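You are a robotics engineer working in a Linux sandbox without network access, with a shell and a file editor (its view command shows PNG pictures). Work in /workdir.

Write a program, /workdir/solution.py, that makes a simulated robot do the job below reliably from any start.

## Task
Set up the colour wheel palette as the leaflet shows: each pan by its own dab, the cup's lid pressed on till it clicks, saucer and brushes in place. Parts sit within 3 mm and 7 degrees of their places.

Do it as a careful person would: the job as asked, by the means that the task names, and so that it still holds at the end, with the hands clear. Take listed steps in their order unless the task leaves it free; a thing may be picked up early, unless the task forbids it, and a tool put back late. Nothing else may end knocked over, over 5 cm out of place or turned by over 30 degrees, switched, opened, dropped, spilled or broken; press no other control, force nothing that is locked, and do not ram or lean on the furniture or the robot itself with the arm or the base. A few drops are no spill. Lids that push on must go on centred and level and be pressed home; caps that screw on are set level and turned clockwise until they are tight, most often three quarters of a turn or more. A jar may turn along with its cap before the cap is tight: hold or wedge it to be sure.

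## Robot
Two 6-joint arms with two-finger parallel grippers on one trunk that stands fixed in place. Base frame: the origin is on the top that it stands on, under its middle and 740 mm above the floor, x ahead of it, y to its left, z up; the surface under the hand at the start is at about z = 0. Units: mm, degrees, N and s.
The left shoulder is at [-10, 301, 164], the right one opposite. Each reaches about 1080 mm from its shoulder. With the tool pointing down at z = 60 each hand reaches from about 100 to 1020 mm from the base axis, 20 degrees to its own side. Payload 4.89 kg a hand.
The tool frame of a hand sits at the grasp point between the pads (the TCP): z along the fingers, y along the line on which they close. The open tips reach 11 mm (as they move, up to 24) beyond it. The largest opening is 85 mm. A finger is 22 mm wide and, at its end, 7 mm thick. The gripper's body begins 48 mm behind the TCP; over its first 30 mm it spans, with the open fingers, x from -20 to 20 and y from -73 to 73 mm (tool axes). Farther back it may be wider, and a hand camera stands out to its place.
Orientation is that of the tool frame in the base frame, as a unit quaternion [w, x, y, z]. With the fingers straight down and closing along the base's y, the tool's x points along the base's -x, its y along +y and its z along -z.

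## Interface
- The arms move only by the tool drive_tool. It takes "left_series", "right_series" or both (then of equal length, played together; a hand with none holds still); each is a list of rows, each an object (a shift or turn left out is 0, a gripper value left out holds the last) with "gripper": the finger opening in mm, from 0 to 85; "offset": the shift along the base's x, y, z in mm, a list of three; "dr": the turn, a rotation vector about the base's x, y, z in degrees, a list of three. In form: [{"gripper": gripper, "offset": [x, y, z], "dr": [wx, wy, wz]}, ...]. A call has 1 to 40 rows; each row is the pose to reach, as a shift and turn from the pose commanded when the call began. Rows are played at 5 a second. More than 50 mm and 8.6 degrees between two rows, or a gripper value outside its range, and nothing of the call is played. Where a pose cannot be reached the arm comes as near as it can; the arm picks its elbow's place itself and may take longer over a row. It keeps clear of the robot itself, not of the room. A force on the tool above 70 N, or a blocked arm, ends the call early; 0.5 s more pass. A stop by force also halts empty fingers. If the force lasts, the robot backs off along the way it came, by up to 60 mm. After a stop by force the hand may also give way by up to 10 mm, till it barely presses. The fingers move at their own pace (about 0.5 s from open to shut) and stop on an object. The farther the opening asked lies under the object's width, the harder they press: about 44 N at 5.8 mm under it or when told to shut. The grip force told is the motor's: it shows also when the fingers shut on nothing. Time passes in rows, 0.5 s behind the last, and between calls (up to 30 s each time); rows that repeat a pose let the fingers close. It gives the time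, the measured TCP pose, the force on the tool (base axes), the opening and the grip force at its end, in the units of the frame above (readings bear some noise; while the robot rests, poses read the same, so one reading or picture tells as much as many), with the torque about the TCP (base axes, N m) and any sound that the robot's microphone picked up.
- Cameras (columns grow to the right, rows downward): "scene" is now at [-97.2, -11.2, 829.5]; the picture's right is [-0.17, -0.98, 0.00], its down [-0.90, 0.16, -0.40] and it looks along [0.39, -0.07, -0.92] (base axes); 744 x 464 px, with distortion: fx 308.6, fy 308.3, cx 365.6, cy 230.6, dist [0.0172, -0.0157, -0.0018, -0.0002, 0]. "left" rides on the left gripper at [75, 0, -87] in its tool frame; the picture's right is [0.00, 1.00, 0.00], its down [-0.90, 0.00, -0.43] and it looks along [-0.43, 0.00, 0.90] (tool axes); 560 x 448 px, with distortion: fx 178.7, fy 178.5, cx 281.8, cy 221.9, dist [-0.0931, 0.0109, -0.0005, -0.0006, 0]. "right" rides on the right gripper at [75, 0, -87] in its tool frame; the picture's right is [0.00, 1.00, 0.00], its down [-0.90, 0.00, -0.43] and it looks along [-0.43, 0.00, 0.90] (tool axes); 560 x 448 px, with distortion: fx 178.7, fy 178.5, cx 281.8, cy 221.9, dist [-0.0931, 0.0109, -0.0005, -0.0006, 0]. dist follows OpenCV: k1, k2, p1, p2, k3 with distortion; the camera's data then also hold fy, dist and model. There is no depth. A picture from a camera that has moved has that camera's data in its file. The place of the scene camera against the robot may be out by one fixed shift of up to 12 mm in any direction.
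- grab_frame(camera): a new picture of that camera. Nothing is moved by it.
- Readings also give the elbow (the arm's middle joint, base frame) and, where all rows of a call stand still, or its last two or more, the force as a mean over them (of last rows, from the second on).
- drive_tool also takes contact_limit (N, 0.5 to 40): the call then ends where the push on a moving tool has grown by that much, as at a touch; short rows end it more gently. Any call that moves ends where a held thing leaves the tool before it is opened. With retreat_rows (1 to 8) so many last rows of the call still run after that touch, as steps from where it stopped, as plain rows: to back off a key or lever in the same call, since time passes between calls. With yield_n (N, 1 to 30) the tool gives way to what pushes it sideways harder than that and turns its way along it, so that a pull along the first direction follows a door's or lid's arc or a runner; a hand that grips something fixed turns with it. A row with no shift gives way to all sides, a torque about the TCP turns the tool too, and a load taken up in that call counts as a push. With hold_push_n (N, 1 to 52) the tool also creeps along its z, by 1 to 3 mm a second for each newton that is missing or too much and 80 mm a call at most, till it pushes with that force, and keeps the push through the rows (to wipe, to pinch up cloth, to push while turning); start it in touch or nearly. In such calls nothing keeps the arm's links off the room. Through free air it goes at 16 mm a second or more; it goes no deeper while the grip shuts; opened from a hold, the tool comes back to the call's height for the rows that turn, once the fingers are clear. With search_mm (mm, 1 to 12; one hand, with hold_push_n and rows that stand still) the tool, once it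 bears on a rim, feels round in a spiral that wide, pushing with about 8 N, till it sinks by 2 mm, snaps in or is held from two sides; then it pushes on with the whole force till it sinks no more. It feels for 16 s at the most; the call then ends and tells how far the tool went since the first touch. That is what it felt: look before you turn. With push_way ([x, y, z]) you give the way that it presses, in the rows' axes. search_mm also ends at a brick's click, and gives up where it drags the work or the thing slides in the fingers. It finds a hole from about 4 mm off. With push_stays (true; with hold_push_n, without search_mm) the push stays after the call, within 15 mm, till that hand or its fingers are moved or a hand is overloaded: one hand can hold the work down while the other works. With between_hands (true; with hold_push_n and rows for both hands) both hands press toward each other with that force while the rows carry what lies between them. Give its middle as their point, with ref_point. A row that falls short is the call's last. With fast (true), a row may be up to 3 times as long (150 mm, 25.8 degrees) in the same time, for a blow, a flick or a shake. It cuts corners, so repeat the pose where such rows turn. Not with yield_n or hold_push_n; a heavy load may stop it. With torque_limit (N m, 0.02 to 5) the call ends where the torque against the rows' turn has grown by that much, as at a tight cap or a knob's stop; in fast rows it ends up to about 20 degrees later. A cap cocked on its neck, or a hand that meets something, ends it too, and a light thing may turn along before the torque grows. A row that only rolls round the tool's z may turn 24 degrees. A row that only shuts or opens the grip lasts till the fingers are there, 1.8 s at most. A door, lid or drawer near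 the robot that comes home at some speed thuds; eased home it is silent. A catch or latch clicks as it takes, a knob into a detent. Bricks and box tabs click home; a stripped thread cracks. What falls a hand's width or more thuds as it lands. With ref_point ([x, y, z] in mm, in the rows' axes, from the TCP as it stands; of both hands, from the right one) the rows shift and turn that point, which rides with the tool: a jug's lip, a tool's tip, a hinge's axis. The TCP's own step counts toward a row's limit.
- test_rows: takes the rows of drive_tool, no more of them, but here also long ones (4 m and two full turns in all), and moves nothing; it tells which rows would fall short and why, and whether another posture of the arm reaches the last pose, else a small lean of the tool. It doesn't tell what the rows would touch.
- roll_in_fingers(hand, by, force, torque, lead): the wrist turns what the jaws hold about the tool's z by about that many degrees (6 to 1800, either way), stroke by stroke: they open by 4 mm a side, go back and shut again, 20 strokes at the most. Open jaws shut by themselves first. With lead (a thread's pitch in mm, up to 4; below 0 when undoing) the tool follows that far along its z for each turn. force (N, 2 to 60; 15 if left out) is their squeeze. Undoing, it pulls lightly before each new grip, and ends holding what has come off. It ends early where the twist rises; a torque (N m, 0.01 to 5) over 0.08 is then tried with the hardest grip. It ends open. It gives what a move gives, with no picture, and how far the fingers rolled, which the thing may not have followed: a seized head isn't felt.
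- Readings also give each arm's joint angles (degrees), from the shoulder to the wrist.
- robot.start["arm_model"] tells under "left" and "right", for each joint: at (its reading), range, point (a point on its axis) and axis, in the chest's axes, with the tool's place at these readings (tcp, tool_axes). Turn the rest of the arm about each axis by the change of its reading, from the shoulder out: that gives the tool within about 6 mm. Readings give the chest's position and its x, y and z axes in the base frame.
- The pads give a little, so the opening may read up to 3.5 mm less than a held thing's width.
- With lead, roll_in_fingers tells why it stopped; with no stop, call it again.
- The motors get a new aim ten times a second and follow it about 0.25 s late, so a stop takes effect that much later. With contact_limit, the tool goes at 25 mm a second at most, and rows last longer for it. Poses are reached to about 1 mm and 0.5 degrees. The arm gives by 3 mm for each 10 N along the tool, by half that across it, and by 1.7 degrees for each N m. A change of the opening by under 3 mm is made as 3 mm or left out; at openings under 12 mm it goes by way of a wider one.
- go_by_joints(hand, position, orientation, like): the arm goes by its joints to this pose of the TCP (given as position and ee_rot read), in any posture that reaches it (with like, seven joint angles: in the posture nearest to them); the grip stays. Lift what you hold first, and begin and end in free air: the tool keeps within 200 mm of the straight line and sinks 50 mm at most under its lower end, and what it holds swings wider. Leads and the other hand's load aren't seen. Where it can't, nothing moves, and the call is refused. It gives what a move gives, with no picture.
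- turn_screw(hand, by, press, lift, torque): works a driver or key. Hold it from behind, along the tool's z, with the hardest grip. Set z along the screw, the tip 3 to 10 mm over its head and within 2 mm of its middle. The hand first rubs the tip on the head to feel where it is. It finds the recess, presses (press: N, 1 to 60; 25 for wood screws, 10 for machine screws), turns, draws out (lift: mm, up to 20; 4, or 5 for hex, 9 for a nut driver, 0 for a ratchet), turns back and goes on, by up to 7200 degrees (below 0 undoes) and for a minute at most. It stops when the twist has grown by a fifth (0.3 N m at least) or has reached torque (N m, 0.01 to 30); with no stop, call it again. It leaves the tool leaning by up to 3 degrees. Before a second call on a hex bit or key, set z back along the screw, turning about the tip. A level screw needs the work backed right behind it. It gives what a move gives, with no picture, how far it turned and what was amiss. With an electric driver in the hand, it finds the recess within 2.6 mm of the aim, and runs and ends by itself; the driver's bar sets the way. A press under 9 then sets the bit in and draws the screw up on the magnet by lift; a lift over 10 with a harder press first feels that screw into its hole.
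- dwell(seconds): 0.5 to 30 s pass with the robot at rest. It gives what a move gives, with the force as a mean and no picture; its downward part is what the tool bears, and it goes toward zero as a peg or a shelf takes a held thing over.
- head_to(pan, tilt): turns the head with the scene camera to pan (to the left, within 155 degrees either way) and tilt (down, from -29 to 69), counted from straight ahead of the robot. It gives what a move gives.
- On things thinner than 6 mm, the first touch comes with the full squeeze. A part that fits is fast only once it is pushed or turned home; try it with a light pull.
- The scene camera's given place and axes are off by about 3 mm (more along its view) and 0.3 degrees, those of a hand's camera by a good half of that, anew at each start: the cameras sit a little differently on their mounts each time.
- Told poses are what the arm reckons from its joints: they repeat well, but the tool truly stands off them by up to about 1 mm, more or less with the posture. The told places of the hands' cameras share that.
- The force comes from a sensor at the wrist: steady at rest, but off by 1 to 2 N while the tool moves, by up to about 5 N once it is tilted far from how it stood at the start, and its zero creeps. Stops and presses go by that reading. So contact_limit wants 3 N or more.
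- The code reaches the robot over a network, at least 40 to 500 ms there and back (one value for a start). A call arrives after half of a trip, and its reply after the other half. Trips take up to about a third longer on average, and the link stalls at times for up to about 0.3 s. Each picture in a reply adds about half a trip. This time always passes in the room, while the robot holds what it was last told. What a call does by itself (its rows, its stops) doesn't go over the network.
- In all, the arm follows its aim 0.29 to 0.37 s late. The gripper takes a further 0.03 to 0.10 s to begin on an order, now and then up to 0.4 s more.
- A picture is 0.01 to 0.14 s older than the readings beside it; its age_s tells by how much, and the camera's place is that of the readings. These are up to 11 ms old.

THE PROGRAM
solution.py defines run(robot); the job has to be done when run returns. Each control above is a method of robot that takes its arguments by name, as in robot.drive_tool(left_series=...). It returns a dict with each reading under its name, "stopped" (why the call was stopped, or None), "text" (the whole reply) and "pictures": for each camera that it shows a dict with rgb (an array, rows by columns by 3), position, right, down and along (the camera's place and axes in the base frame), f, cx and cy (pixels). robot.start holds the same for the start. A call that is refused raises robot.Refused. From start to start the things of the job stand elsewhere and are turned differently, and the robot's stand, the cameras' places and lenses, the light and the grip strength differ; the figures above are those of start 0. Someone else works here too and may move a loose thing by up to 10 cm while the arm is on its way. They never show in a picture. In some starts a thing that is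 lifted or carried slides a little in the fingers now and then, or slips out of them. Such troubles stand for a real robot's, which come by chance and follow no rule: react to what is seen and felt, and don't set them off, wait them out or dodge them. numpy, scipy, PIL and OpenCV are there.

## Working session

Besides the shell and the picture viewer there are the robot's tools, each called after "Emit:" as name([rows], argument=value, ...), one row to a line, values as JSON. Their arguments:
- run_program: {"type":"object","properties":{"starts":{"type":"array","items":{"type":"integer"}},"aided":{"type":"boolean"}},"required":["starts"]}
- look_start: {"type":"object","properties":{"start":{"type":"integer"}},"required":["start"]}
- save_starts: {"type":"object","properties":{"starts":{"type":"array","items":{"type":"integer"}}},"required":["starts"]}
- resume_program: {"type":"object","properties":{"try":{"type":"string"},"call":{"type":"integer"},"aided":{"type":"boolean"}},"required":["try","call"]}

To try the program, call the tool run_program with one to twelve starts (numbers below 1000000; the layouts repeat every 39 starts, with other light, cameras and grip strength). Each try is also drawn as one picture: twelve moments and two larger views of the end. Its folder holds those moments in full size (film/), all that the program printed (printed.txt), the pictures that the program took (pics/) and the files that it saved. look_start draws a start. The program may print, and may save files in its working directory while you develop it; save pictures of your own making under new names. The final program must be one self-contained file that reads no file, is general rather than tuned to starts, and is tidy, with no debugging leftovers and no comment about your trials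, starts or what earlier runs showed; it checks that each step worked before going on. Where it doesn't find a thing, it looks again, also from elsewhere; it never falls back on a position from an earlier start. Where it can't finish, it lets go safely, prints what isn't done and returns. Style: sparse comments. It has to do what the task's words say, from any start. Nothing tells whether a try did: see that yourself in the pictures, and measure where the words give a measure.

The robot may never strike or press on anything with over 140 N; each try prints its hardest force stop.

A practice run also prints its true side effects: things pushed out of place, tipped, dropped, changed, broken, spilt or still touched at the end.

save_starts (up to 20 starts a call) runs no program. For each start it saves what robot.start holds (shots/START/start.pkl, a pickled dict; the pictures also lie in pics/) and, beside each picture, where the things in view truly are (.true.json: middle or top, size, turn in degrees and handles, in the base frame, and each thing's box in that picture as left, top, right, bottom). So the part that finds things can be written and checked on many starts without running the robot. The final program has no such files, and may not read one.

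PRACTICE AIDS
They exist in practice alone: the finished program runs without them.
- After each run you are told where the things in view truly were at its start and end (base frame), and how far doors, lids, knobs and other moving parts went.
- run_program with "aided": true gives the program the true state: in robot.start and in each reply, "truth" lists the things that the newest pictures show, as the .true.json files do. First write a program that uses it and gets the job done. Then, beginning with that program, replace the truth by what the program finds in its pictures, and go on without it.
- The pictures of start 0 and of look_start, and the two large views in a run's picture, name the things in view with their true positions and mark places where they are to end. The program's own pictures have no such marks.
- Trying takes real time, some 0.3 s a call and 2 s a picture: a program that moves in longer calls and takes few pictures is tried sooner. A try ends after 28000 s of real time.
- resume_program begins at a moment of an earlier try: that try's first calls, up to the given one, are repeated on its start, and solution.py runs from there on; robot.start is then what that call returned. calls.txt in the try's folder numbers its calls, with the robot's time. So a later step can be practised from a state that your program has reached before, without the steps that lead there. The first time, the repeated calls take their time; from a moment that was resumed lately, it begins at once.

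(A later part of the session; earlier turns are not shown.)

View /workdir/runs/037_start185/film.png

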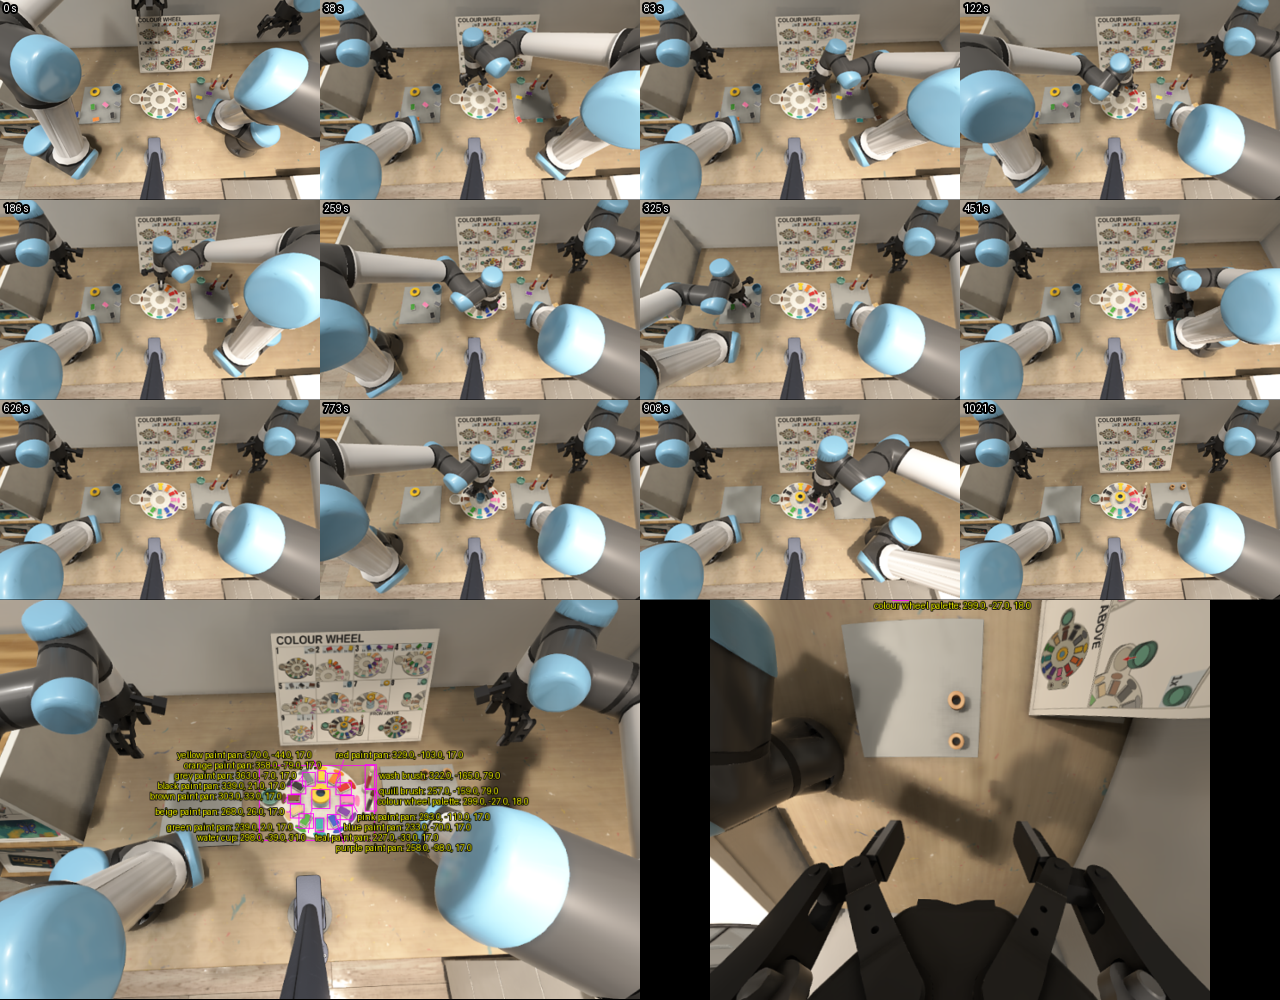

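Emit:
run_program(starts=[3900,3901,3903,3904,3906,3907,3909,3910,3912,3914], aided=false)

```text
start 3900: the program ran to its end; ended at 969 s after 580 calls; force stops 0; side effects: none; picture: runs/038_start3900/film.png
truly, at the start (base frame, mm): colour wheel palette middle [226.0, -9.0, 18.0], turned -1.0 degrees; blue paint pan middle [203.0, 404.0, 12.0], turned 172.0 degrees; orange paint pan middle [178.0, 287.0, 12.0], turned -69.0 degrees; black paint pan middle [188.0, 211.0, 14.0], turned -74.0 degrees; green paint pan middle [260.0, 332.0, 14.0], turned -49.0 degrees; pink paint pan middle [314.0, 292.0, 14.0], turned -154.0 degrees; grey paint pan middle [307.0, 163.0, 8.0], turned -5.0 degrees; red paint pan middle [215.0, -206.0, 11.0], turned 0.0 degrees; teal paint pan middle [171.0, -291.0, 11.0], turned -107.0 degrees; brown paint pan middle [187.0, -422.0, 14.0], turned -23.0 degrees; yellow paint pan middle [301.0, -208.0, 12.0], turned 101.0 degrees; purple paint pan middle [246.0, -331.0, 14.0], turned -68.0 degrees; beige paint pan middle [293.0, -437.0, 11.0], turned 168.0 degrees; wash brush middle [362.0, -332.0, 76.0], turned -90.0 degrees; quill brush middle [362.0, -394.0, 76.0], turned -90.0 degrees; water cup middle [412.0, 261.0, 27.0], turned -38.0 degrees
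truly, at the end (base frame, mm): colour wheel palette middle [226.0, -8.0, 18.0], turned -1.0 degrees; blue paint pan middle [273.0, -72.0, 17.0], turned 119.0 degrees; orange paint pan middle [276.0, 54.0, 17.0], turned 59.0 degrees; black paint pan middle [176.0, 29.0, 17.0], turned -31.0 degrees; green paint pan middle [201.0, -70.0, 17.0], turned -121.0 degrees; pink paint pan middle [310.0, -10.0, 17.0], turned 179.0 degrees; grey paint pan middle [203.0, 54.0, 17.0], turned -61.0 degrees; red paint pan middle [301.0, 27.0, 17.0], turned 29.0 degrees; teal paint pan middle [237.0, -80.0, 17.0], turned -91.0 degrees; brown paint pan middle [166.0, -7.0, 17.0], turned -1.0 degrees; yellow paint pan middle [239.0, 64.0, 17.0], turned 90.0 degrees; purple paint pan middle [300.0, -45.0, 17.0], turned -31.0 degrees; beige paint pan middle [175.0, -43.0, 17.0], turned 29.0 degrees; wash brush middle [362.0, 23.0, 79.0], turned -70.0 degrees; quill brush middle [362.0, -43.0, 79.0], turned -91.0 degrees; water cup middle [237.0, -8.0, 31.0], turned -23.0 degrees
Everything is in its place.

start 3901: the program ran to its end; ended at 880 s after 595 calls; force stops 0; side effects: none; picture: runs/038_start3901/film.png
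truly, at the start (base frame, mm): colour wheel palette middle [302.0, -20.0, 18.0], turned -90.0 degrees; blue paint pan middle [207.0, 335.0, 14.0], turned 179.0 degrees; orange paint pan middle [188.0, 265.0, 14.0], turned 178.0 degrees; black paint pan middle [184.0, 213.0, 14.0], turned -28.0 degrees; green paint pan middle [257.0, 345.0, 14.0], turned 170.0 degrees; pink paint pan middle [300.0, 277.0, 14.0], turned 126.0 degrees; grey paint pan middle [248.0, 164.0, 11.0], turned -6.0 degrees; red paint pan middle [181.0, -208.0, 12.0], turned -81.0 degrees; teal paint pan middle [175.0, -315.0, 12.0], turned -138.0 degrees; brown paint pan middle [184.0, -418.0, 14.0], turned -80.0 degrees; yellow paint pan middle [324.0, -236.0, 14.0], turned 44.0 degrees; purple paint pan middle [287.0, -320.0, 14.0], turned -9.0 degrees; beige paint pan middle [307.0, -439.0, 11.0], turned -24.0 degrees; wash brush middle [362.0, -332.0, 76.0], turned -90.0 degrees; quill brush middle [362.0, -394.0, 76.0], turned -90.0 degrees; water cup middle [411.0, 231.0, 27.0], turned -64.0 degrees
truly, at the end (base frame, mm): colour wheel palette middle [302.0, -22.0, 18.0], turned -90.0 degrees; blue paint pan middle [240.0, -70.0, 17.0], turned -150.0 degrees; orange paint pan middle [364.0, -70.0, 17.0], turned 151.0 degrees; black paint pan middle [337.0, 28.0, 17.0], turned 60.0 degrees; green paint pan middle [239.0, 1.0, 17.0], turned 150.0 degrees; pink paint pan middle [302.0, -106.0, 17.0], turned 90.0 degrees; grey paint pan middle [363.0, 2.0, 17.0], turned 30.0 degrees; red paint pan middle [338.0, -96.0, 17.0], turned -60.0 degrees; teal paint pan middle [230.0, -35.0, 17.0], turned -180.0 degrees; brown paint pan middle [302.0, 37.0, 17.0], turned -90.0 degrees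; yellow paint pan middle [373.0, -33.0, 17.0], turned 1.0 degrees; purple paint pan middle [266.0, -96.0, 17.0], turned 60.0 degrees; beige paint pan middle [266.0, 28.0, 17.0], turned 120.0 degrees; wash brush middle [335.0, -157.0, 79.0], turned -101.0 degrees; quill brush middle [269.0, -157.0, 79.0], turned -100.0 degrees; water cup middle [302.0, -34.0, 31.0], turned -53.0 degrees
blue pan: stopped on the way: stopped in row 8 (left hand): the held thing left the tool; the commanded pose is now the measured one
Everything is in its place.

start 3903: the program ran to its end; ended at 834 s after 618 calls; force stops 0; side effects: none; picture: runs/038_start3903/film.png
truly, at the start (base frame, mm): colour wheel palette middle [328.0, -28.0, 18.0], turned -91.0 degrees; blue paint pan middle [180.0, 338.0, 14.0], turned -143.0 degrees; orange paint pan middle [192.0, 254.0, 14.0], turned -139.0 degrees; black paint pan middle [236.0, 182.0, 14.0], turned 126.0 degrees; green paint pan middle [276.0, 374.0, 14.0], turned -56.0 degrees; pink paint pan middle [282.0, 282.0, 14.0], turned 4.0 degrees; grey paint pan middle [289.0, 214.0, 14.0], turned 9.0 degrees; red paint pan middle [185.0, -229.0, 14.0], turned -121.0 degrees; brown paint pan middle [219.0, -392.0, 14.0], turned 6.0 degrees; yellow paint pan middle [243.0, -277.0, 14.0], turned -10.0 degrees; purple paint pan middle [299.0, -329.0, 14.0], turned 76.0 degrees; beige paint pan middle [278.0, -430.0, 13.0], turned 100.0 degrees; wash brush middle [360.0, -327.0, 76.0], turned -86.0 degrees; quill brush middle [364.0, -389.0, 76.0], turned -86.0 degrees; water cup middle [365.0, 255.0, 28.0], turned -105.0 degrees; glazed saucer middle [355.0, -247.0, 15.0], turned -86.0 degrees
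truly, at the end (base frame, mm): colour wheel palette middle [326.0, -30.0, 18.0], turned -90.0 degrees; blue paint pan middle [264.0, -77.0, 17.0], turned 30.0 degrees; orange paint pan middle [388.0, -77.0, 17.0], turned 150.0 degrees; black paint pan middle [362.0, 21.0, 17.0], turned 60.0 degrees; green paint pan middle [263.0, -5.0, 17.0], turned -30.0 degrees; pink paint pan middle [326.0, -113.0, 17.0], turned -90.0 degrees; grey paint pan middle [389.0, -5.0, 17.0], turned 30.0 degrees; red paint pan middle [362.0, -104.0, 17.0], turned -60.0 degrees; teal paint pan middle [255.0, -41.0, 17.0], turned 180.0 degrees; brown paint pan middle [326.0, 30.0, 17.0], turned -90.0 degrees; yellow paint pan middle [399.0, -41.0, 17.0], turned 0.0 degrees; purple paint pan middle [290.0, -103.0, 17.0], turned 60.0 degrees; beige paint pan middle [290.0, 21.0, 17.0], turned 120.0 degrees; wash brush middle [359.0, -165.0, 79.0], turned -98.0 degrees; quill brush middle [294.0, -165.0, 79.0], turned -96.0 degrees; water cup middle [326.0, -41.0, 31.0], turned -114.0 degrees
yellow pan: it is not where it was
Everything is in its place.

start 3904: the program ran to its end; ended at 889 s after 533 calls; force stops 0; side effects: none; picture: runs/038_start3904/film.png
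truly, at the start (base frame, mm): colour wheel palette middle [309.0, -87.0, 18.0], turned -88.0 degrees; blue paint pan middle [221.0, 339.0, 12.0], turned 97.0 degrees; orange paint pan middle [185.0, 247.0, 14.0], turned -132.0 degrees; black paint pan middle [179.0, 176.0, 14.0], turned 69.0 degrees; green paint pan middle [280.0, 290.0, 14.0], turned -16.0 degrees; pink paint pan middle [332.0, 191.0, 14.0], turned 93.0 degrees; grey paint pan middle [324.0, 134.0, 14.0], turned -80.0 degrees; red paint pan middle [244.0, -346.0, 14.0], turned -102.0 degrees; teal paint pan middle [233.0, -410.0, 14.0], turned -121.0 degrees; brown paint pan middle [211.0, -482.0, 14.0], turned 130.0 degrees; yellow paint pan middle [300.0, -333.0, 14.0], turned 20.0 degrees; purple paint pan middle [293.0, -385.0, 14.0], turned 0.0 degrees; beige paint pan middle [303.0, -452.0, 14.0], turned 19.0 degrees; wash brush middle [369.0, -385.0, 76.0], turned -81.0 degrees; quill brush middle [378.0, -446.0, 76.0], turned -81.0 degrees; water cup middle [382.0, 117.0, 28.0], turned 7.0 degrees
truly, at the end (base frame, mm): colour wheel palette middle [309.0, -87.0, 18.0], turned -89.0 degrees; blue paint pan middle [247.0, -136.0, 17.0], turned -149.0 degrees; orange paint pan middle [372.0, -133.0, 17.0], turned 151.0 degrees; black paint pan middle [344.0, -35.0, 17.0], turned 61.0 degrees; green paint pan middle [246.0, -65.0, 17.0], turned -29.0 degrees; pink paint pan middle [310.0, -171.0, 17.0], turned 91.0 degrees; grey paint pan middle [370.0, -61.0, 17.0], turned -149.0 degrees; red paint pan middle [347.0, -161.0, 17.0], turned -59.0 degrees; teal paint pan middle [237.0, -101.0, 17.0], turned 1.0 degrees; brown paint pan middle [307.0, -27.0, 17.0], turned -89.0 degrees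; yellow paint pan middle [381.0, -97.0, 17.0], turned 2.0 degrees; purple paint pan middle [275.0, -162.0, 17.0], turned 61.0 degrees; beige paint pan middle [272.0, -37.0, 17.0], turned -59.0 degrees; wash brush middle [345.0, -221.0, 79.0], turned -89.0 degrees; quill brush middle [279.0, -223.0, 79.0], turned -90.0 degrees; water cup middle [309.0, -98.0, 31.0], turned -2.0 degrees
Everything is in its place.

start 3906: the program ran to its end; ended at 765 s after 557 calls; force stops 0; side effects: none; picture: runs/038_start3906/film.png
truly, at the start (base frame, mm): colour wheel palette middle [300.0, -10.0, 18.0], turned 98.0 degrees; blue paint pan middle [236.0, 339.0, 14.0], turned -71.0 degrees; orange paint pan middle [217.0, 280.0, 14.0], turned 2.0 degrees; black paint pan middle [243.0, 231.0, 14.0], turned -94.0 degrees; green paint pan middle [287.0, 348.0, 14.0], turned -13.0 degrees; pink paint pan middle [287.0, 280.0, 14.0], turned -1.0 degrees; grey paint pan middle [287.0, 212.0, 14.0], turned 4.0 degrees; red paint pan middle [190.0, -253.0, 14.0], turned 26.0 degrees; teal paint pan middle [236.0, -324.0, 14.0], turned -118.0 degrees; brown paint pan middle [243.0, -380.0, 14.0], turned -67.0 degrees; yellow paint pan middle [270.0, -247.0, 14.0], turned 127.0 degrees; purple paint pan middle [308.0, -324.0, 14.0], turned -54.0 degrees; beige paint pan middle [284.0, -438.0, 11.0], turned -38.0 degrees; wash brush middle [362.0, -332.0, 76.0], turned -90.0 degrees; quill brush middle [362.0, -394.0, 76.0], turned -90.0 degrees; water cup middle [372.0, 202.0, 28.0], turned -72.0 degrees
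truly, at the end (base frame, mm): colour wheel palette middle [300.0, -11.0, 18.0], turned 98.0 degrees; blue paint pan middle [355.0, 45.0, 17.0], turned -142.0 degrees; orange paint pan middle [232.0, 28.0, 17.0], turned -22.0 degrees; black paint pan middle [271.0, -66.0, 17.0], turned -112.0 degrees; green paint pan middle [365.0, -27.0, 17.0], turned -22.0 degrees; pink paint pan middle [288.0, 72.0, 17.0], turned -83.0 degrees; grey paint pan middle [241.0, -43.0, 17.0], turned -142.0 degrees; red paint pan middle [254.0, 58.0, 17.0], turned 128.0 degrees; teal paint pan middle [369.0, 10.0, 17.0], turned 7.0 degrees; brown paint pan middle [308.0, -71.0, 17.0], turned -82.0 degrees; yellow paint pan middle [226.0, -9.0, 17.0], turned -172.0 degrees; purple paint pan middle [325.0, 68.0, 17.0], turned 67.0 degrees; beige paint pan middle [342.0, -56.0, 17.0], turned -52.0 degrees; wash brush middle [249.0, 119.0, 79.0], turned -92.0 degrees; quill brush middle [314.0, 128.0, 79.0], turned -92.0 degrees; water cup middle [298.0, 0.0, 31.0], turned -75.0 degrees
Everything is in its place.

start 3907: the program ran to its end; ended at 845 s after 558 calls; force stops 0; side effects: none; picture: runs/038_start3907/film.png
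truly, at the start (base frame, mm): colour wheel palette middle [302.0, -20.0, 18.0], turned -90.0 degrees; blue paint pan middle [207.0, 335.0, 14.0], turned 178.0 degrees; orange paint pan middle [247.0, 283.0, 14.0], turned 2.0 degrees; black paint pan middle [214.0, 223.0, 14.0], turned 9.0 degrees; green paint pan middle [292.0, 401.0, 12.0], turned -124.0 degrees; pink paint pan middle [332.0, 275.0, 14.0], turned 74.0 degrees; grey paint pan middle [284.0, 219.0, 14.0], turned 0.0 degrees; red paint pan middle [217.0, -252.0, 14.0], turned 1.0 degrees; teal paint pan middle [168.0, -334.0, 11.0], turned 89.0 degrees; brown paint pan middle [216.0, -419.0, 14.0], turned 19.0 degrees; yellow paint pan middle [308.0, -246.0, 14.0], turned 67.0 degrees; purple paint pan middle [240.0, -316.0, 14.0], turned 25.0 degrees; beige paint pan middle [287.0, -388.0, 14.0], turned 11.0 degrees; wash brush middle [362.0, -332.0, 76.0], turned -90.0 degrees; quill brush middle [362.0, -394.0, 76.0], turned -90.0 degrees; water cup middle [369.0, 184.0, 28.0], turned -57.0 degrees
truly, at the end (base frame, mm): colour wheel palette middle [297.0, -18.0, 18.0], turned -89.0 degrees; blue paint pan middle [236.0, -66.0, 17.0], turned 31.0 degrees; orange paint pan middle [361.0, -65.0, 17.0], turned -29.0 degrees; black paint pan middle [333.0, 33.0, 17.0], turned -120.0 degrees; green paint pan middle [235.0, 6.0, 17.0], turned 150.0 degrees; pink paint pan middle [299.0, -101.0, 17.0], turned -89.0 degrees; grey paint pan middle [360.0, 7.0, 17.0], turned 32.0 degrees; red paint pan middle [334.0, -91.0, 17.0], turned 121.0 degrees; teal paint pan middle [226.0, -30.0, 17.0], turned 1.0 degrees; brown paint pan middle [297.0, 43.0, 17.0], turned -89.0 degrees; yellow paint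 pan middle [370.0, -29.0, 17.0], turned 0.0 degrees; purple paint pan middle [263.0, -92.0, 17.0], turned 61.0 degrees; beige paint pan middle [261.0, 32.0, 17.0], turned 121.0 degrees; wash brush middle [333.0, -153.0, 79.0], turned -99.0 degrees; quill brush middle [265.0, -153.0, 79.0], turned -40.0 degrees; water cup middle [298.0, -30.0, 31.0], turned -67.0 degrees
Everything is in its place.

start 3909: the program ran to its end; ended at 1529 s after 1135 calls; force stops 0; side effects: none; picture: runs/038_start3909/film.png
truly, at the start (base frame, mm): colour wheel palette middle [244.0, -31.0, 18.0], turned 13.0 degrees; blue paint pan middle [180.0, 366.0, 14.0], turned -101.0 degrees; orange paint pan middle [223.0, 282.0, 14.0], turned -35.0 degrees; black paint pan middle [222.0, 203.0, 14.0], turned 98.0 degrees; green paint pan middle [275.0, 370.0, 14.0], turned -11.0 degrees; pink paint pan middle [277.0, 302.0, 14.0], turned 0.0 degrees; grey paint pan middle [283.0, 255.0, 14.0], turned 5.0 degrees; red paint pan middle [174.0, -221.0, 12.0], turned -29.0 degrees; teal paint pan middle [174.0, -344.0, 12.0], turned 39.0 degrees; brown paint pan middle [185.0, -405.0, 14.0], turned 53.0 degrees; yellow paint pan middle [338.0, -264.0, 14.0], turned -45.0 degrees; purple paint pan middle [271.0, -325.0, 14.0], turned 107.0 degrees; beige paint pan middle [288.0, -439.0, 11.0], turned -59.0 degrees; wash brush middle [362.0, -332.0, 76.0], turned -90.0 degrees; quill brush middle [362.0, -394.0, 76.0], turned -90.0 degrees; water cup middle [359.0, 271.0, 28.0], turned -16.0 degrees
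truly, at the end (base frame, mm): colour wheel palette middle [243.0, -34.0, 18.0], turned 14.0 degrees; blue paint pan middle [305.0, -82.0, 17.0], turned 134.0 degrees; orange paint pan middle [275.0, 38.0, 17.0], turned -106.0 degrees; black paint pan middle [185.0, -11.0, 17.0], turned 163.0 degrees; green paint pan middle [234.0, -100.0, 17.0], turned 74.0 degrees; pink paint pan middle [325.0, -14.0, 17.0], turned 14.0 degrees; grey paint pan middle [205.0, 21.0, 17.0], turned -47.0 degrees; red paint pan middle [306.0, 19.0, 17.0], turned 44.0 degrees; teal paint pan middle [272.0, -101.0, 17.0], turned 105.0 degrees; brown paint pan middle [185.0, -49.0, 17.0], turned 14.0 degrees; yellow paint pan middle [238.0, 39.0, 17.0], turned 103.0 degrees; purple paint pan middle [324.0, -51.0, 17.0], turned 164.0 degrees; beige paint pan middle [204.0, -80.0, 20.0], turned -136.0 degrees; wash brush middle [366.0, 31.0, 79.0], turned -97.0 degrees; quill brush middle [383.0, -33.0, 79.0], turned -96.0 degrees; water cup middle [255.0, -30.0, 31.0], turned -22.0 degrees
red pan: it is not where it was
saucer: not found
saucer: not found
saucer: not found
saucer: not found
saucer: not found
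saucer: not found
Not done: saucer

start 3910: the program ran to its end; ended at 776 s after 575 calls; force stops 0; side effects: none; picture: runs/038_start3910/film.png
truly, at the start (base frame, mm): colour wheel palette middle [318.0, -27.0, 18.0], turned -89.0 degrees; blue paint pan middle [226.0, 383.0, 14.0], turned -165.0 degrees; orange paint pan middle [237.0, 289.0, 14.0], turned -164.0 degrees; black paint pan middle [215.0, 219.0, 14.0], turned 8.0 degrees; green paint pan middle [278.0, 366.0, 14.0], turned -149.0 degrees; pink paint pan middle [349.0, 328.0, 14.0], turned 173.0 degrees; grey paint pan middle [328.0, 245.0, 14.0], turned 33.0 degrees; red paint pan middle [214.0, -224.0, 14.0], turned -173.0 degrees; teal paint pan middle [172.0, -350.0, 11.0], turned -100.0 degrees; brown paint pan middle [214.0, -420.0, 14.0], turned 89.0 degrees; yellow paint pan middle [310.0, -237.0, 14.0], turned 93.0 degrees; purple paint pan middle [307.0, -298.0, 14.0], turned -148.0 degrees; beige paint pan middle [288.0, -417.0, 14.0], turned -142.0 degrees; wash brush middle [362.0, -332.0, 76.0], turned -90.0 degrees; quill brush middle [362.0, -394.0, 76.0], turned -90.0 degrees; water cup middle [415.0, 257.0, 26.0], turned -4.0 degrees
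truly, at the end (base frame, mm): colour wheel palette middle [317.0, -28.0, 18.0], turned -90.0 degrees; blue paint pan middle [254.0, -75.0, 17.0], turned 30.0 degrees; orange paint pan middle [379.0, -75.0, 17.0], turned 151.0 degrees; black paint pan middle [352.0, 23.0, 17.0], turned -120.0 degrees; green paint pan middle [254.0, -4.0, 17.0], turned -29.0 degrees; pink paint pan middle [317.0, -111.0, 17.0], turned 90.0 degrees; grey paint pan middle [379.0, -4.0, 17.0], turned 30.0 degrees; red paint pan middle [353.0, -102.0, 17.0], turned -60.0 degrees; teal paint pan middle [245.0, -39.0, 17.0], turned -180.0 degrees; brown paint pan middle [316.0, 33.0, 17.0], turned 89.0 degrees; yellow paint pan middle [388.0, -40.0, 17.0], turned -180.0 degrees; purple paint pan middle [280.0, -102.0, 17.0], turned -120.0 degrees; beige paint pan middle [281.0, 23.0, 17.0], turned -60.0 degrees; wash brush middle [350.0, -162.0, 79.0], turned -80.0 degrees; quill brush middle [284.0, -164.0, 79.0], turned -61.0 degrees; water cup middle [316.0, -39.0, 31.0], turned 6.0 degrees
Everything is in its place.

start 3912: the program ran to its end; ended at 660 s after 525 calls; force stops 0; side effects: none; picture: runs/038_start3912/film.png
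truly, at the start (base frame, mm): colour wheel palette middle [310.0, -110.0, 18.0], turned 99.0 degrees; blue paint pan middle [201.0, 274.0, 14.0], turned 42.0 degrees; orange paint pan middle [217.0, 180.0, 14.0], turned 2.0 degrees; black paint pan middle [217.0, 112.0, 14.0], turned 12.0 degrees; green paint pan middle [265.0, 292.0, 12.0], turned 10.0 degrees; pink paint pan middle [287.0, 180.0, 14.0], turned -1.0 degrees; grey paint pan middle [287.0, 112.0, 14.0], turned 4.0 degrees; red paint pan middle [186.0, -360.0, 14.0], turned 132.0 degrees; teal paint pan middle [232.0, -438.0, 14.0], turned 158.0 degrees; brown paint pan middle [175.0, -535.0, 8.0], turned -21.0 degrees; yellow paint pan middle [286.0, -318.0, 14.0], turned 138.0 degrees; purple paint pan middle [305.0, -414.0, 14.0], turned -8.0 degrees; beige paint pan middle [313.0, -521.0, 14.0], turned -58.0 degrees; wash brush middle [362.0, -432.0, 76.0], turned -90.0 degrees; quill brush middle [362.0, -494.0, 76.0], turned -90.0 degrees; water cup middle [372.0, 122.0, 28.0], turned 16.0 degrees
truly, at the end (base frame, mm): colour wheel palette middle [311.0, -112.0, 18.0], turned 98.0 degrees; blue paint pan middle [366.0, -56.0, 17.0], turned 38.0 degrees; orange paint pan middle [243.0, -74.0, 17.0], turned -22.0 degrees; black paint pan middle [283.0, -167.0, 17.0], turned 69.0 degrees; green paint pan middle [376.0, -127.0, 17.0], turned -22.0 degrees; pink paint pan middle [299.0, -29.0, 17.0], turned -82.0 degrees; grey paint pan middle [253.0, -145.0, 17.0], turned -142.0 degrees; red paint pan middle [266.0, -44.0, 17.0], turned 128.0 degrees; teal paint pan middle [381.0, -90.0, 17.0], turned -172.0 degrees; brown paint pan middle [320.0, -171.0, 17.0], turned 98.0 degrees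; yellow paint pan middle [238.0, -110.0, 17.0], turned -172.0 degrees; purple paint pan middle [336.0, -33.0, 17.0], turned 68.0 degrees; beige paint pan middle [354.0, -157.0, 17.0], turned -52.0 degrees; wash brush middle [260.0, 17.0, 79.0], turned -72.0 degrees; quill brush middle [324.0, 27.0, 79.0], turned -92.0 degrees; water cup middle [309.0, -101.0, 31.0], turned 13.0 degrees
Everything is in its place.

start 3914: the program ran to its end; ended at 787 s after 579 calls; force stops 0; side effects: none; picture: runs/038_start3914/film.png
truly, at the start (base frame, mm): colour wheel palette middle [316.0, -14.0, 18.0], turned -86.0 degrees; blue paint pan middle [206.0, 312.0, 14.0], turned 16.0 degrees; orange paint pan middle [209.0, 273.0, 14.0], turned 5.0 degrees; black paint pan middle [200.0, 209.0, 14.0], turned 50.0 degrees; green paint pan middle [298.0, 396.0, 11.0], turned 93.0 degrees; pink paint pan middle [262.0, 289.0, 14.0], turned 91.0 degrees; grey paint pan middle [254.0, 182.0, 14.0], turned -168.0 degrees; red paint pan middle [173.0, -264.0, 12.0], turned 48.0 degrees; brown paint pan middle [228.0, -414.0, 14.0], turned -156.0 degrees; yellow paint pan middle [257.0, -287.0, 14.0], turned -127.0 degrees; purple paint pan middle [248.0, -362.0, 14.0], turned 32.0 degrees; beige paint pan middle [340.0, -438.0, 11.0], turned -38.0 degrees; wash brush middle [362.0, -332.0, 76.0], turned -90.0 degrees; quill brush middle [362.0, -394.0, 76.0], turned -90.0 degrees; water cup middle [350.0, 235.0, 28.0], turned -138.0 degrees; glazed saucer middle [392.0, -263.0, 15.0], turned 115.0 degrees
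truly, at the end (base frame, mm): colour wheel palette middle [313.0, -15.0, 18.0], turned -85.0 degrees; blue paint pan middle [255.0, -68.0, 17.0], turned -145.0 degrees; orange paint pan middle [379.0, -57.0, 17.0], turned -25.0 degrees; black paint pan middle [344.0, 39.0, 17.0], turned -115.0 degrees; green paint pan middle [248.0, 4.0, 17.0], turned 155.0 degrees; pink paint pan middle [320.0, -98.0, 17.0], turned 95.0 degrees; grey paint pan middle [372.0, 15.0, 17.0], turned -145.0 degrees; red paint pan middle [355.0, -85.0, 17.0], turned 126.0 degrees; teal paint pan middle [242.0, -33.0, 17.0], turned 5.0 degrees; brown paint pan middle [307.0, 45.0, 17.0], turned 95.0 degrees; yellow paint pan middle [385.0, -20.0, 17.0], turned -174.0 degrees; purple paint pan middle [283.0, -92.0, 17.0], turned 65.0 degrees; beige paint pan middle [272.0, 32.0, 17.0], turned -55.0 degrees; wash brush middle [358.0, -147.0, 79.0], turned -94.0 degrees; quill brush middle [292.0, -153.0, 79.0], turned -55.0 degrees; water cup middle [314.0, -26.0, 31.0], turned -142.0 degrees
Everything is in its place.
```

View /workdir/runs/038_start3909/film.png

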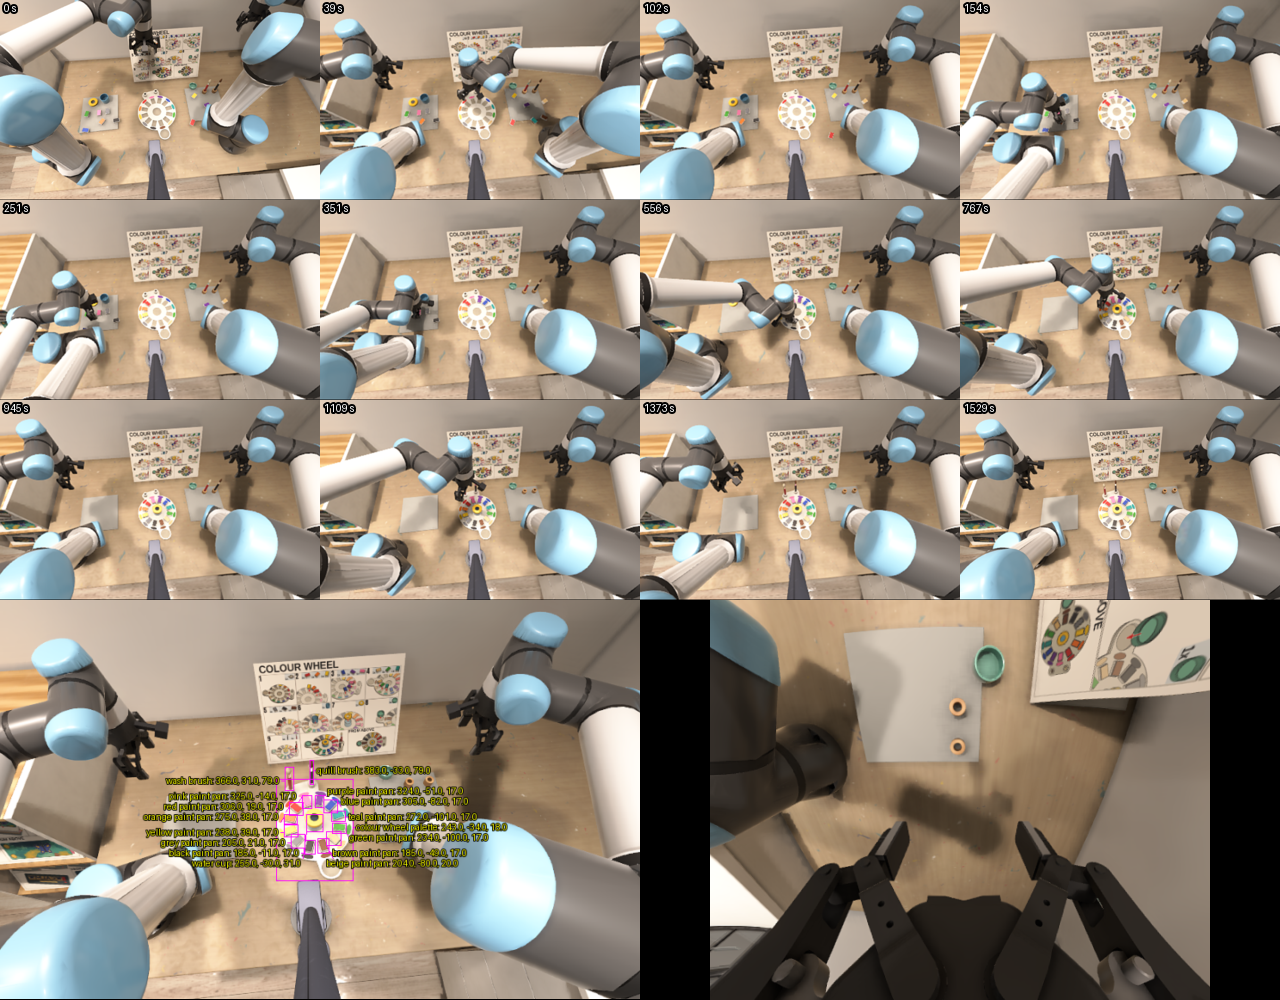

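```bash
cd /workdir && ls runs/038_start3909/pics/*.png | wc -l && ls runs/038_start3909/film && ls && ls src && wc -l src/* && cat build.sh && ls runs/038_start3909/pics | grep png | tr '\n' ' '
```

```text
290
00_0s.png
01_39s.png
02_102s.png
03_154s.png
04_251s.png
05_351s.png
06_556s.png
07_767s.png
08_945s.png
09_1109s.png
10_1373s.png
11_1529s.png
__pycache__
an_reach.py
base.py
build.sh
cam.py
chk.py
crops.py
dev.py
ds.py
e.py
ed.py
endm.py
fit0.py
fit_reach.py
fit_reach2.py
kin0.py
lg.sh
lib.py
mk.sh
mont.py
pics
runs
shots
solution.py
src
start0
t1.py
t2.py
t_bind.py
t_br.py
t_br2.py
t_chain.py
t_col.py
t_col2.py
t_colfit.py
t_colplot.py
t_colstat.py
t_dim.py
t_f3.py
t_fall.py
t_feas.py
t_feas2.py
t_fit.py
t_fit2.py
t_fit3.py
t_hist.py
t_home.py
t_id.py
t_lid.py
t_lid2.py
t_lid3.py
t_lid4.py
t_lid5.py
t_pal.py
t_pan.py
t_pan2.py
t_pan3.py
t_pan4.py
t_round.py
t_seat.py
t_show.py
t_show2.py
t_side.py
t_spot.py
t_st.py
t_swap.py
tmp
tr.py
v1.py
v2.py
a_geom.py
b_palette.py
b_parts.py
b_view.py
c_arm.py
d_job.py
x_collect.py
x_dev.py
x_drop.py
  153 src/a_geom.py
   77 src/b_palette.py
  478 src/b_parts.py
  157 src/b_view.py
  206 src/c_arm.py
  628 src/d_job.py
   82 src/x_collect.py
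  102 src/x_dev.py
   45 src/x_drop.py
 1928 total
#!/bin/sh
cd /workdir/src; cat a_geom.py b_view.py b_palette.py b_parts.py c_arm.py d_job.py > ../solution.py
[ "$1" = dev ] && cat x_dev.py >> ../solution.py
python3 -m py_compile ../solution.py
000_left.png 000_right.png 000_scene.png 008_left.png 012_left.png 015_left.png 019_left.png 024_left.png 028_right.png 031_right.png 034_right.png 038_right.png 041_right.png 046_right.png 054_right.png 060_right.png 063_right.png 067_right.png 070_right.png 075_right.png 081_right.png 086_right.png 097_right.png 1001_left.png 1004_right.png 1007_right.png 1010_left.png 1013_left.png 1017_left.png 1020_left.png 1023_left.png 1026_left.png 1029_left.png 1033_left.png 1036_left.png 1039_left.png 1042_left.png 1045_left.png 1049_left.png 1052_right.png 1055_right.png 1058_left.png 105_right.png 1061_left.png 1064_left.png 1067_left.png 1072_left.png 1075_right.png 1078_right.png 1081_left.png 1084_left.png 1087_left.png 108_right.png 1090_left.png 1094_left.png 1097_right.png 1100_right.png 1103_left.png 1106_left.png 1109_left.png 1112_left.png 1116_left.png 1119_left.png 1122_left.png 1125_left.png 1128_left.png 1133_left.png 1136_right.png 1139_right.png 1142_left.png 1145_left.png 1148_left.png 1151_left.png 1155_left.png 1158_right.png 1161_right.png 1164_left.png 1167_left.png 1170_left.png 1173_left.png 1177_left.png 117_left.png 1180_right.png 1183_right.png 1186_left.png 1189_left.png 1192_left.png 122_left.png 126_left.png 131_left.png 140_left.png 149_left.png 152_left.png 158_right.png 163_right.png 168_right.png 177_right.png 185_right.png 188_right.png 194_left.png 200_left.png 210_left.png 213_left.png 225_left.png 229_left.png 235_right.png 241_right.png 245_right.png 253_right.png 261_right.png 264_right.png 269_left.png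 274_left.png 283_left.png 290_left.png 294_left.png 299_right.png 305_right.png 309_right.png 319_right.png 327_right.png 330_right.png 333_right.png 336_right.png 337_right.png 340_right.png 345_left.png 351_left.png 360_left.png 368_left.png 371_left.png 377_right.png 382_right.png 386_right.png 391_right.png 399_right.png 404_right.png 407_right.png 414_left.png 419_left.png 424_left.png 433_left.png 441_left.png 444_left.png 447_left.png 451_left.png 455_left.png 463_left.png 469_left.png 472_left.png 477_right.png 482_right.png 496_right.png 500_right.png 508_right.png 516_right.png 519_right.png 525_left.png 530_left.png 539_left.png 544_left.png 547_left.png 550_left.png 554_left.png 562_left.png 576_left.png 579_left.png 582_left.png 585_left.png 588_left.png 591_left.png 595_left.png 598_left.png 602_left.png 605_left.png 608_left.png 612_left.png 615_right.png 618_right.png 621_left.png 624_left.png 627_left.png 630_left.png 635_left.png 638_right.png 641_right.png 644_left.png 647_left.png 650_left.png 653_left.png 657_left.png 660_right.png 663_right.png 666_left.png 669_left.png 673_left.png 676_left.png 680_left.png 683_left.png 686_left.png 689_left.png 692_left.png 696_left.png 699_right.png 702_right.png 706_left.png 709_left.png 712_left.png 715_left.png 719_left.png 722_right.png 725_right.png 728_left.png 731_left.png 734_left.png 737_left.png 741_left.png 744_right.png 748_right.png 751_right.png 758_right.png 766_right.png 771_right.png 774_right.png 778_right.png 783_right.png 792_right.png 797_right.png 801_right.png 805_right.png 808_right.png 811_right.png 818_left.png 819_left.png 822_left.png 825_left.png 826_left.png 829_left.png 834_right.png 835_right.png 838_right.png 843_left.png 846_left.png 849_left.png 852_left.png 856_left.png 859_left.png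 863_left.png 866_left.png 869_left.png 873_left.png 876_right.png 879_right.png 882_left.png 885_left.png 888_left.png 891_left.png 895_left.png 898_right.png 901_right.png 904_left.png 907_left.png 911_left.png 914_left.png 918_left.png 921_right.png 924_right.png 927_left.png 930_left.png 933_left.png 936_left.png 940_left.png 943_left.png 946_left.png 949_left.png 952_left.png 956_left.png 960_right.png 963_right.png 966_left.png 969_left.png 972_left.png 975_left.png 979_left.png 982_right.png 985_right.png 988_left.png 991_left.png 994_left.png 997_left.png 
```

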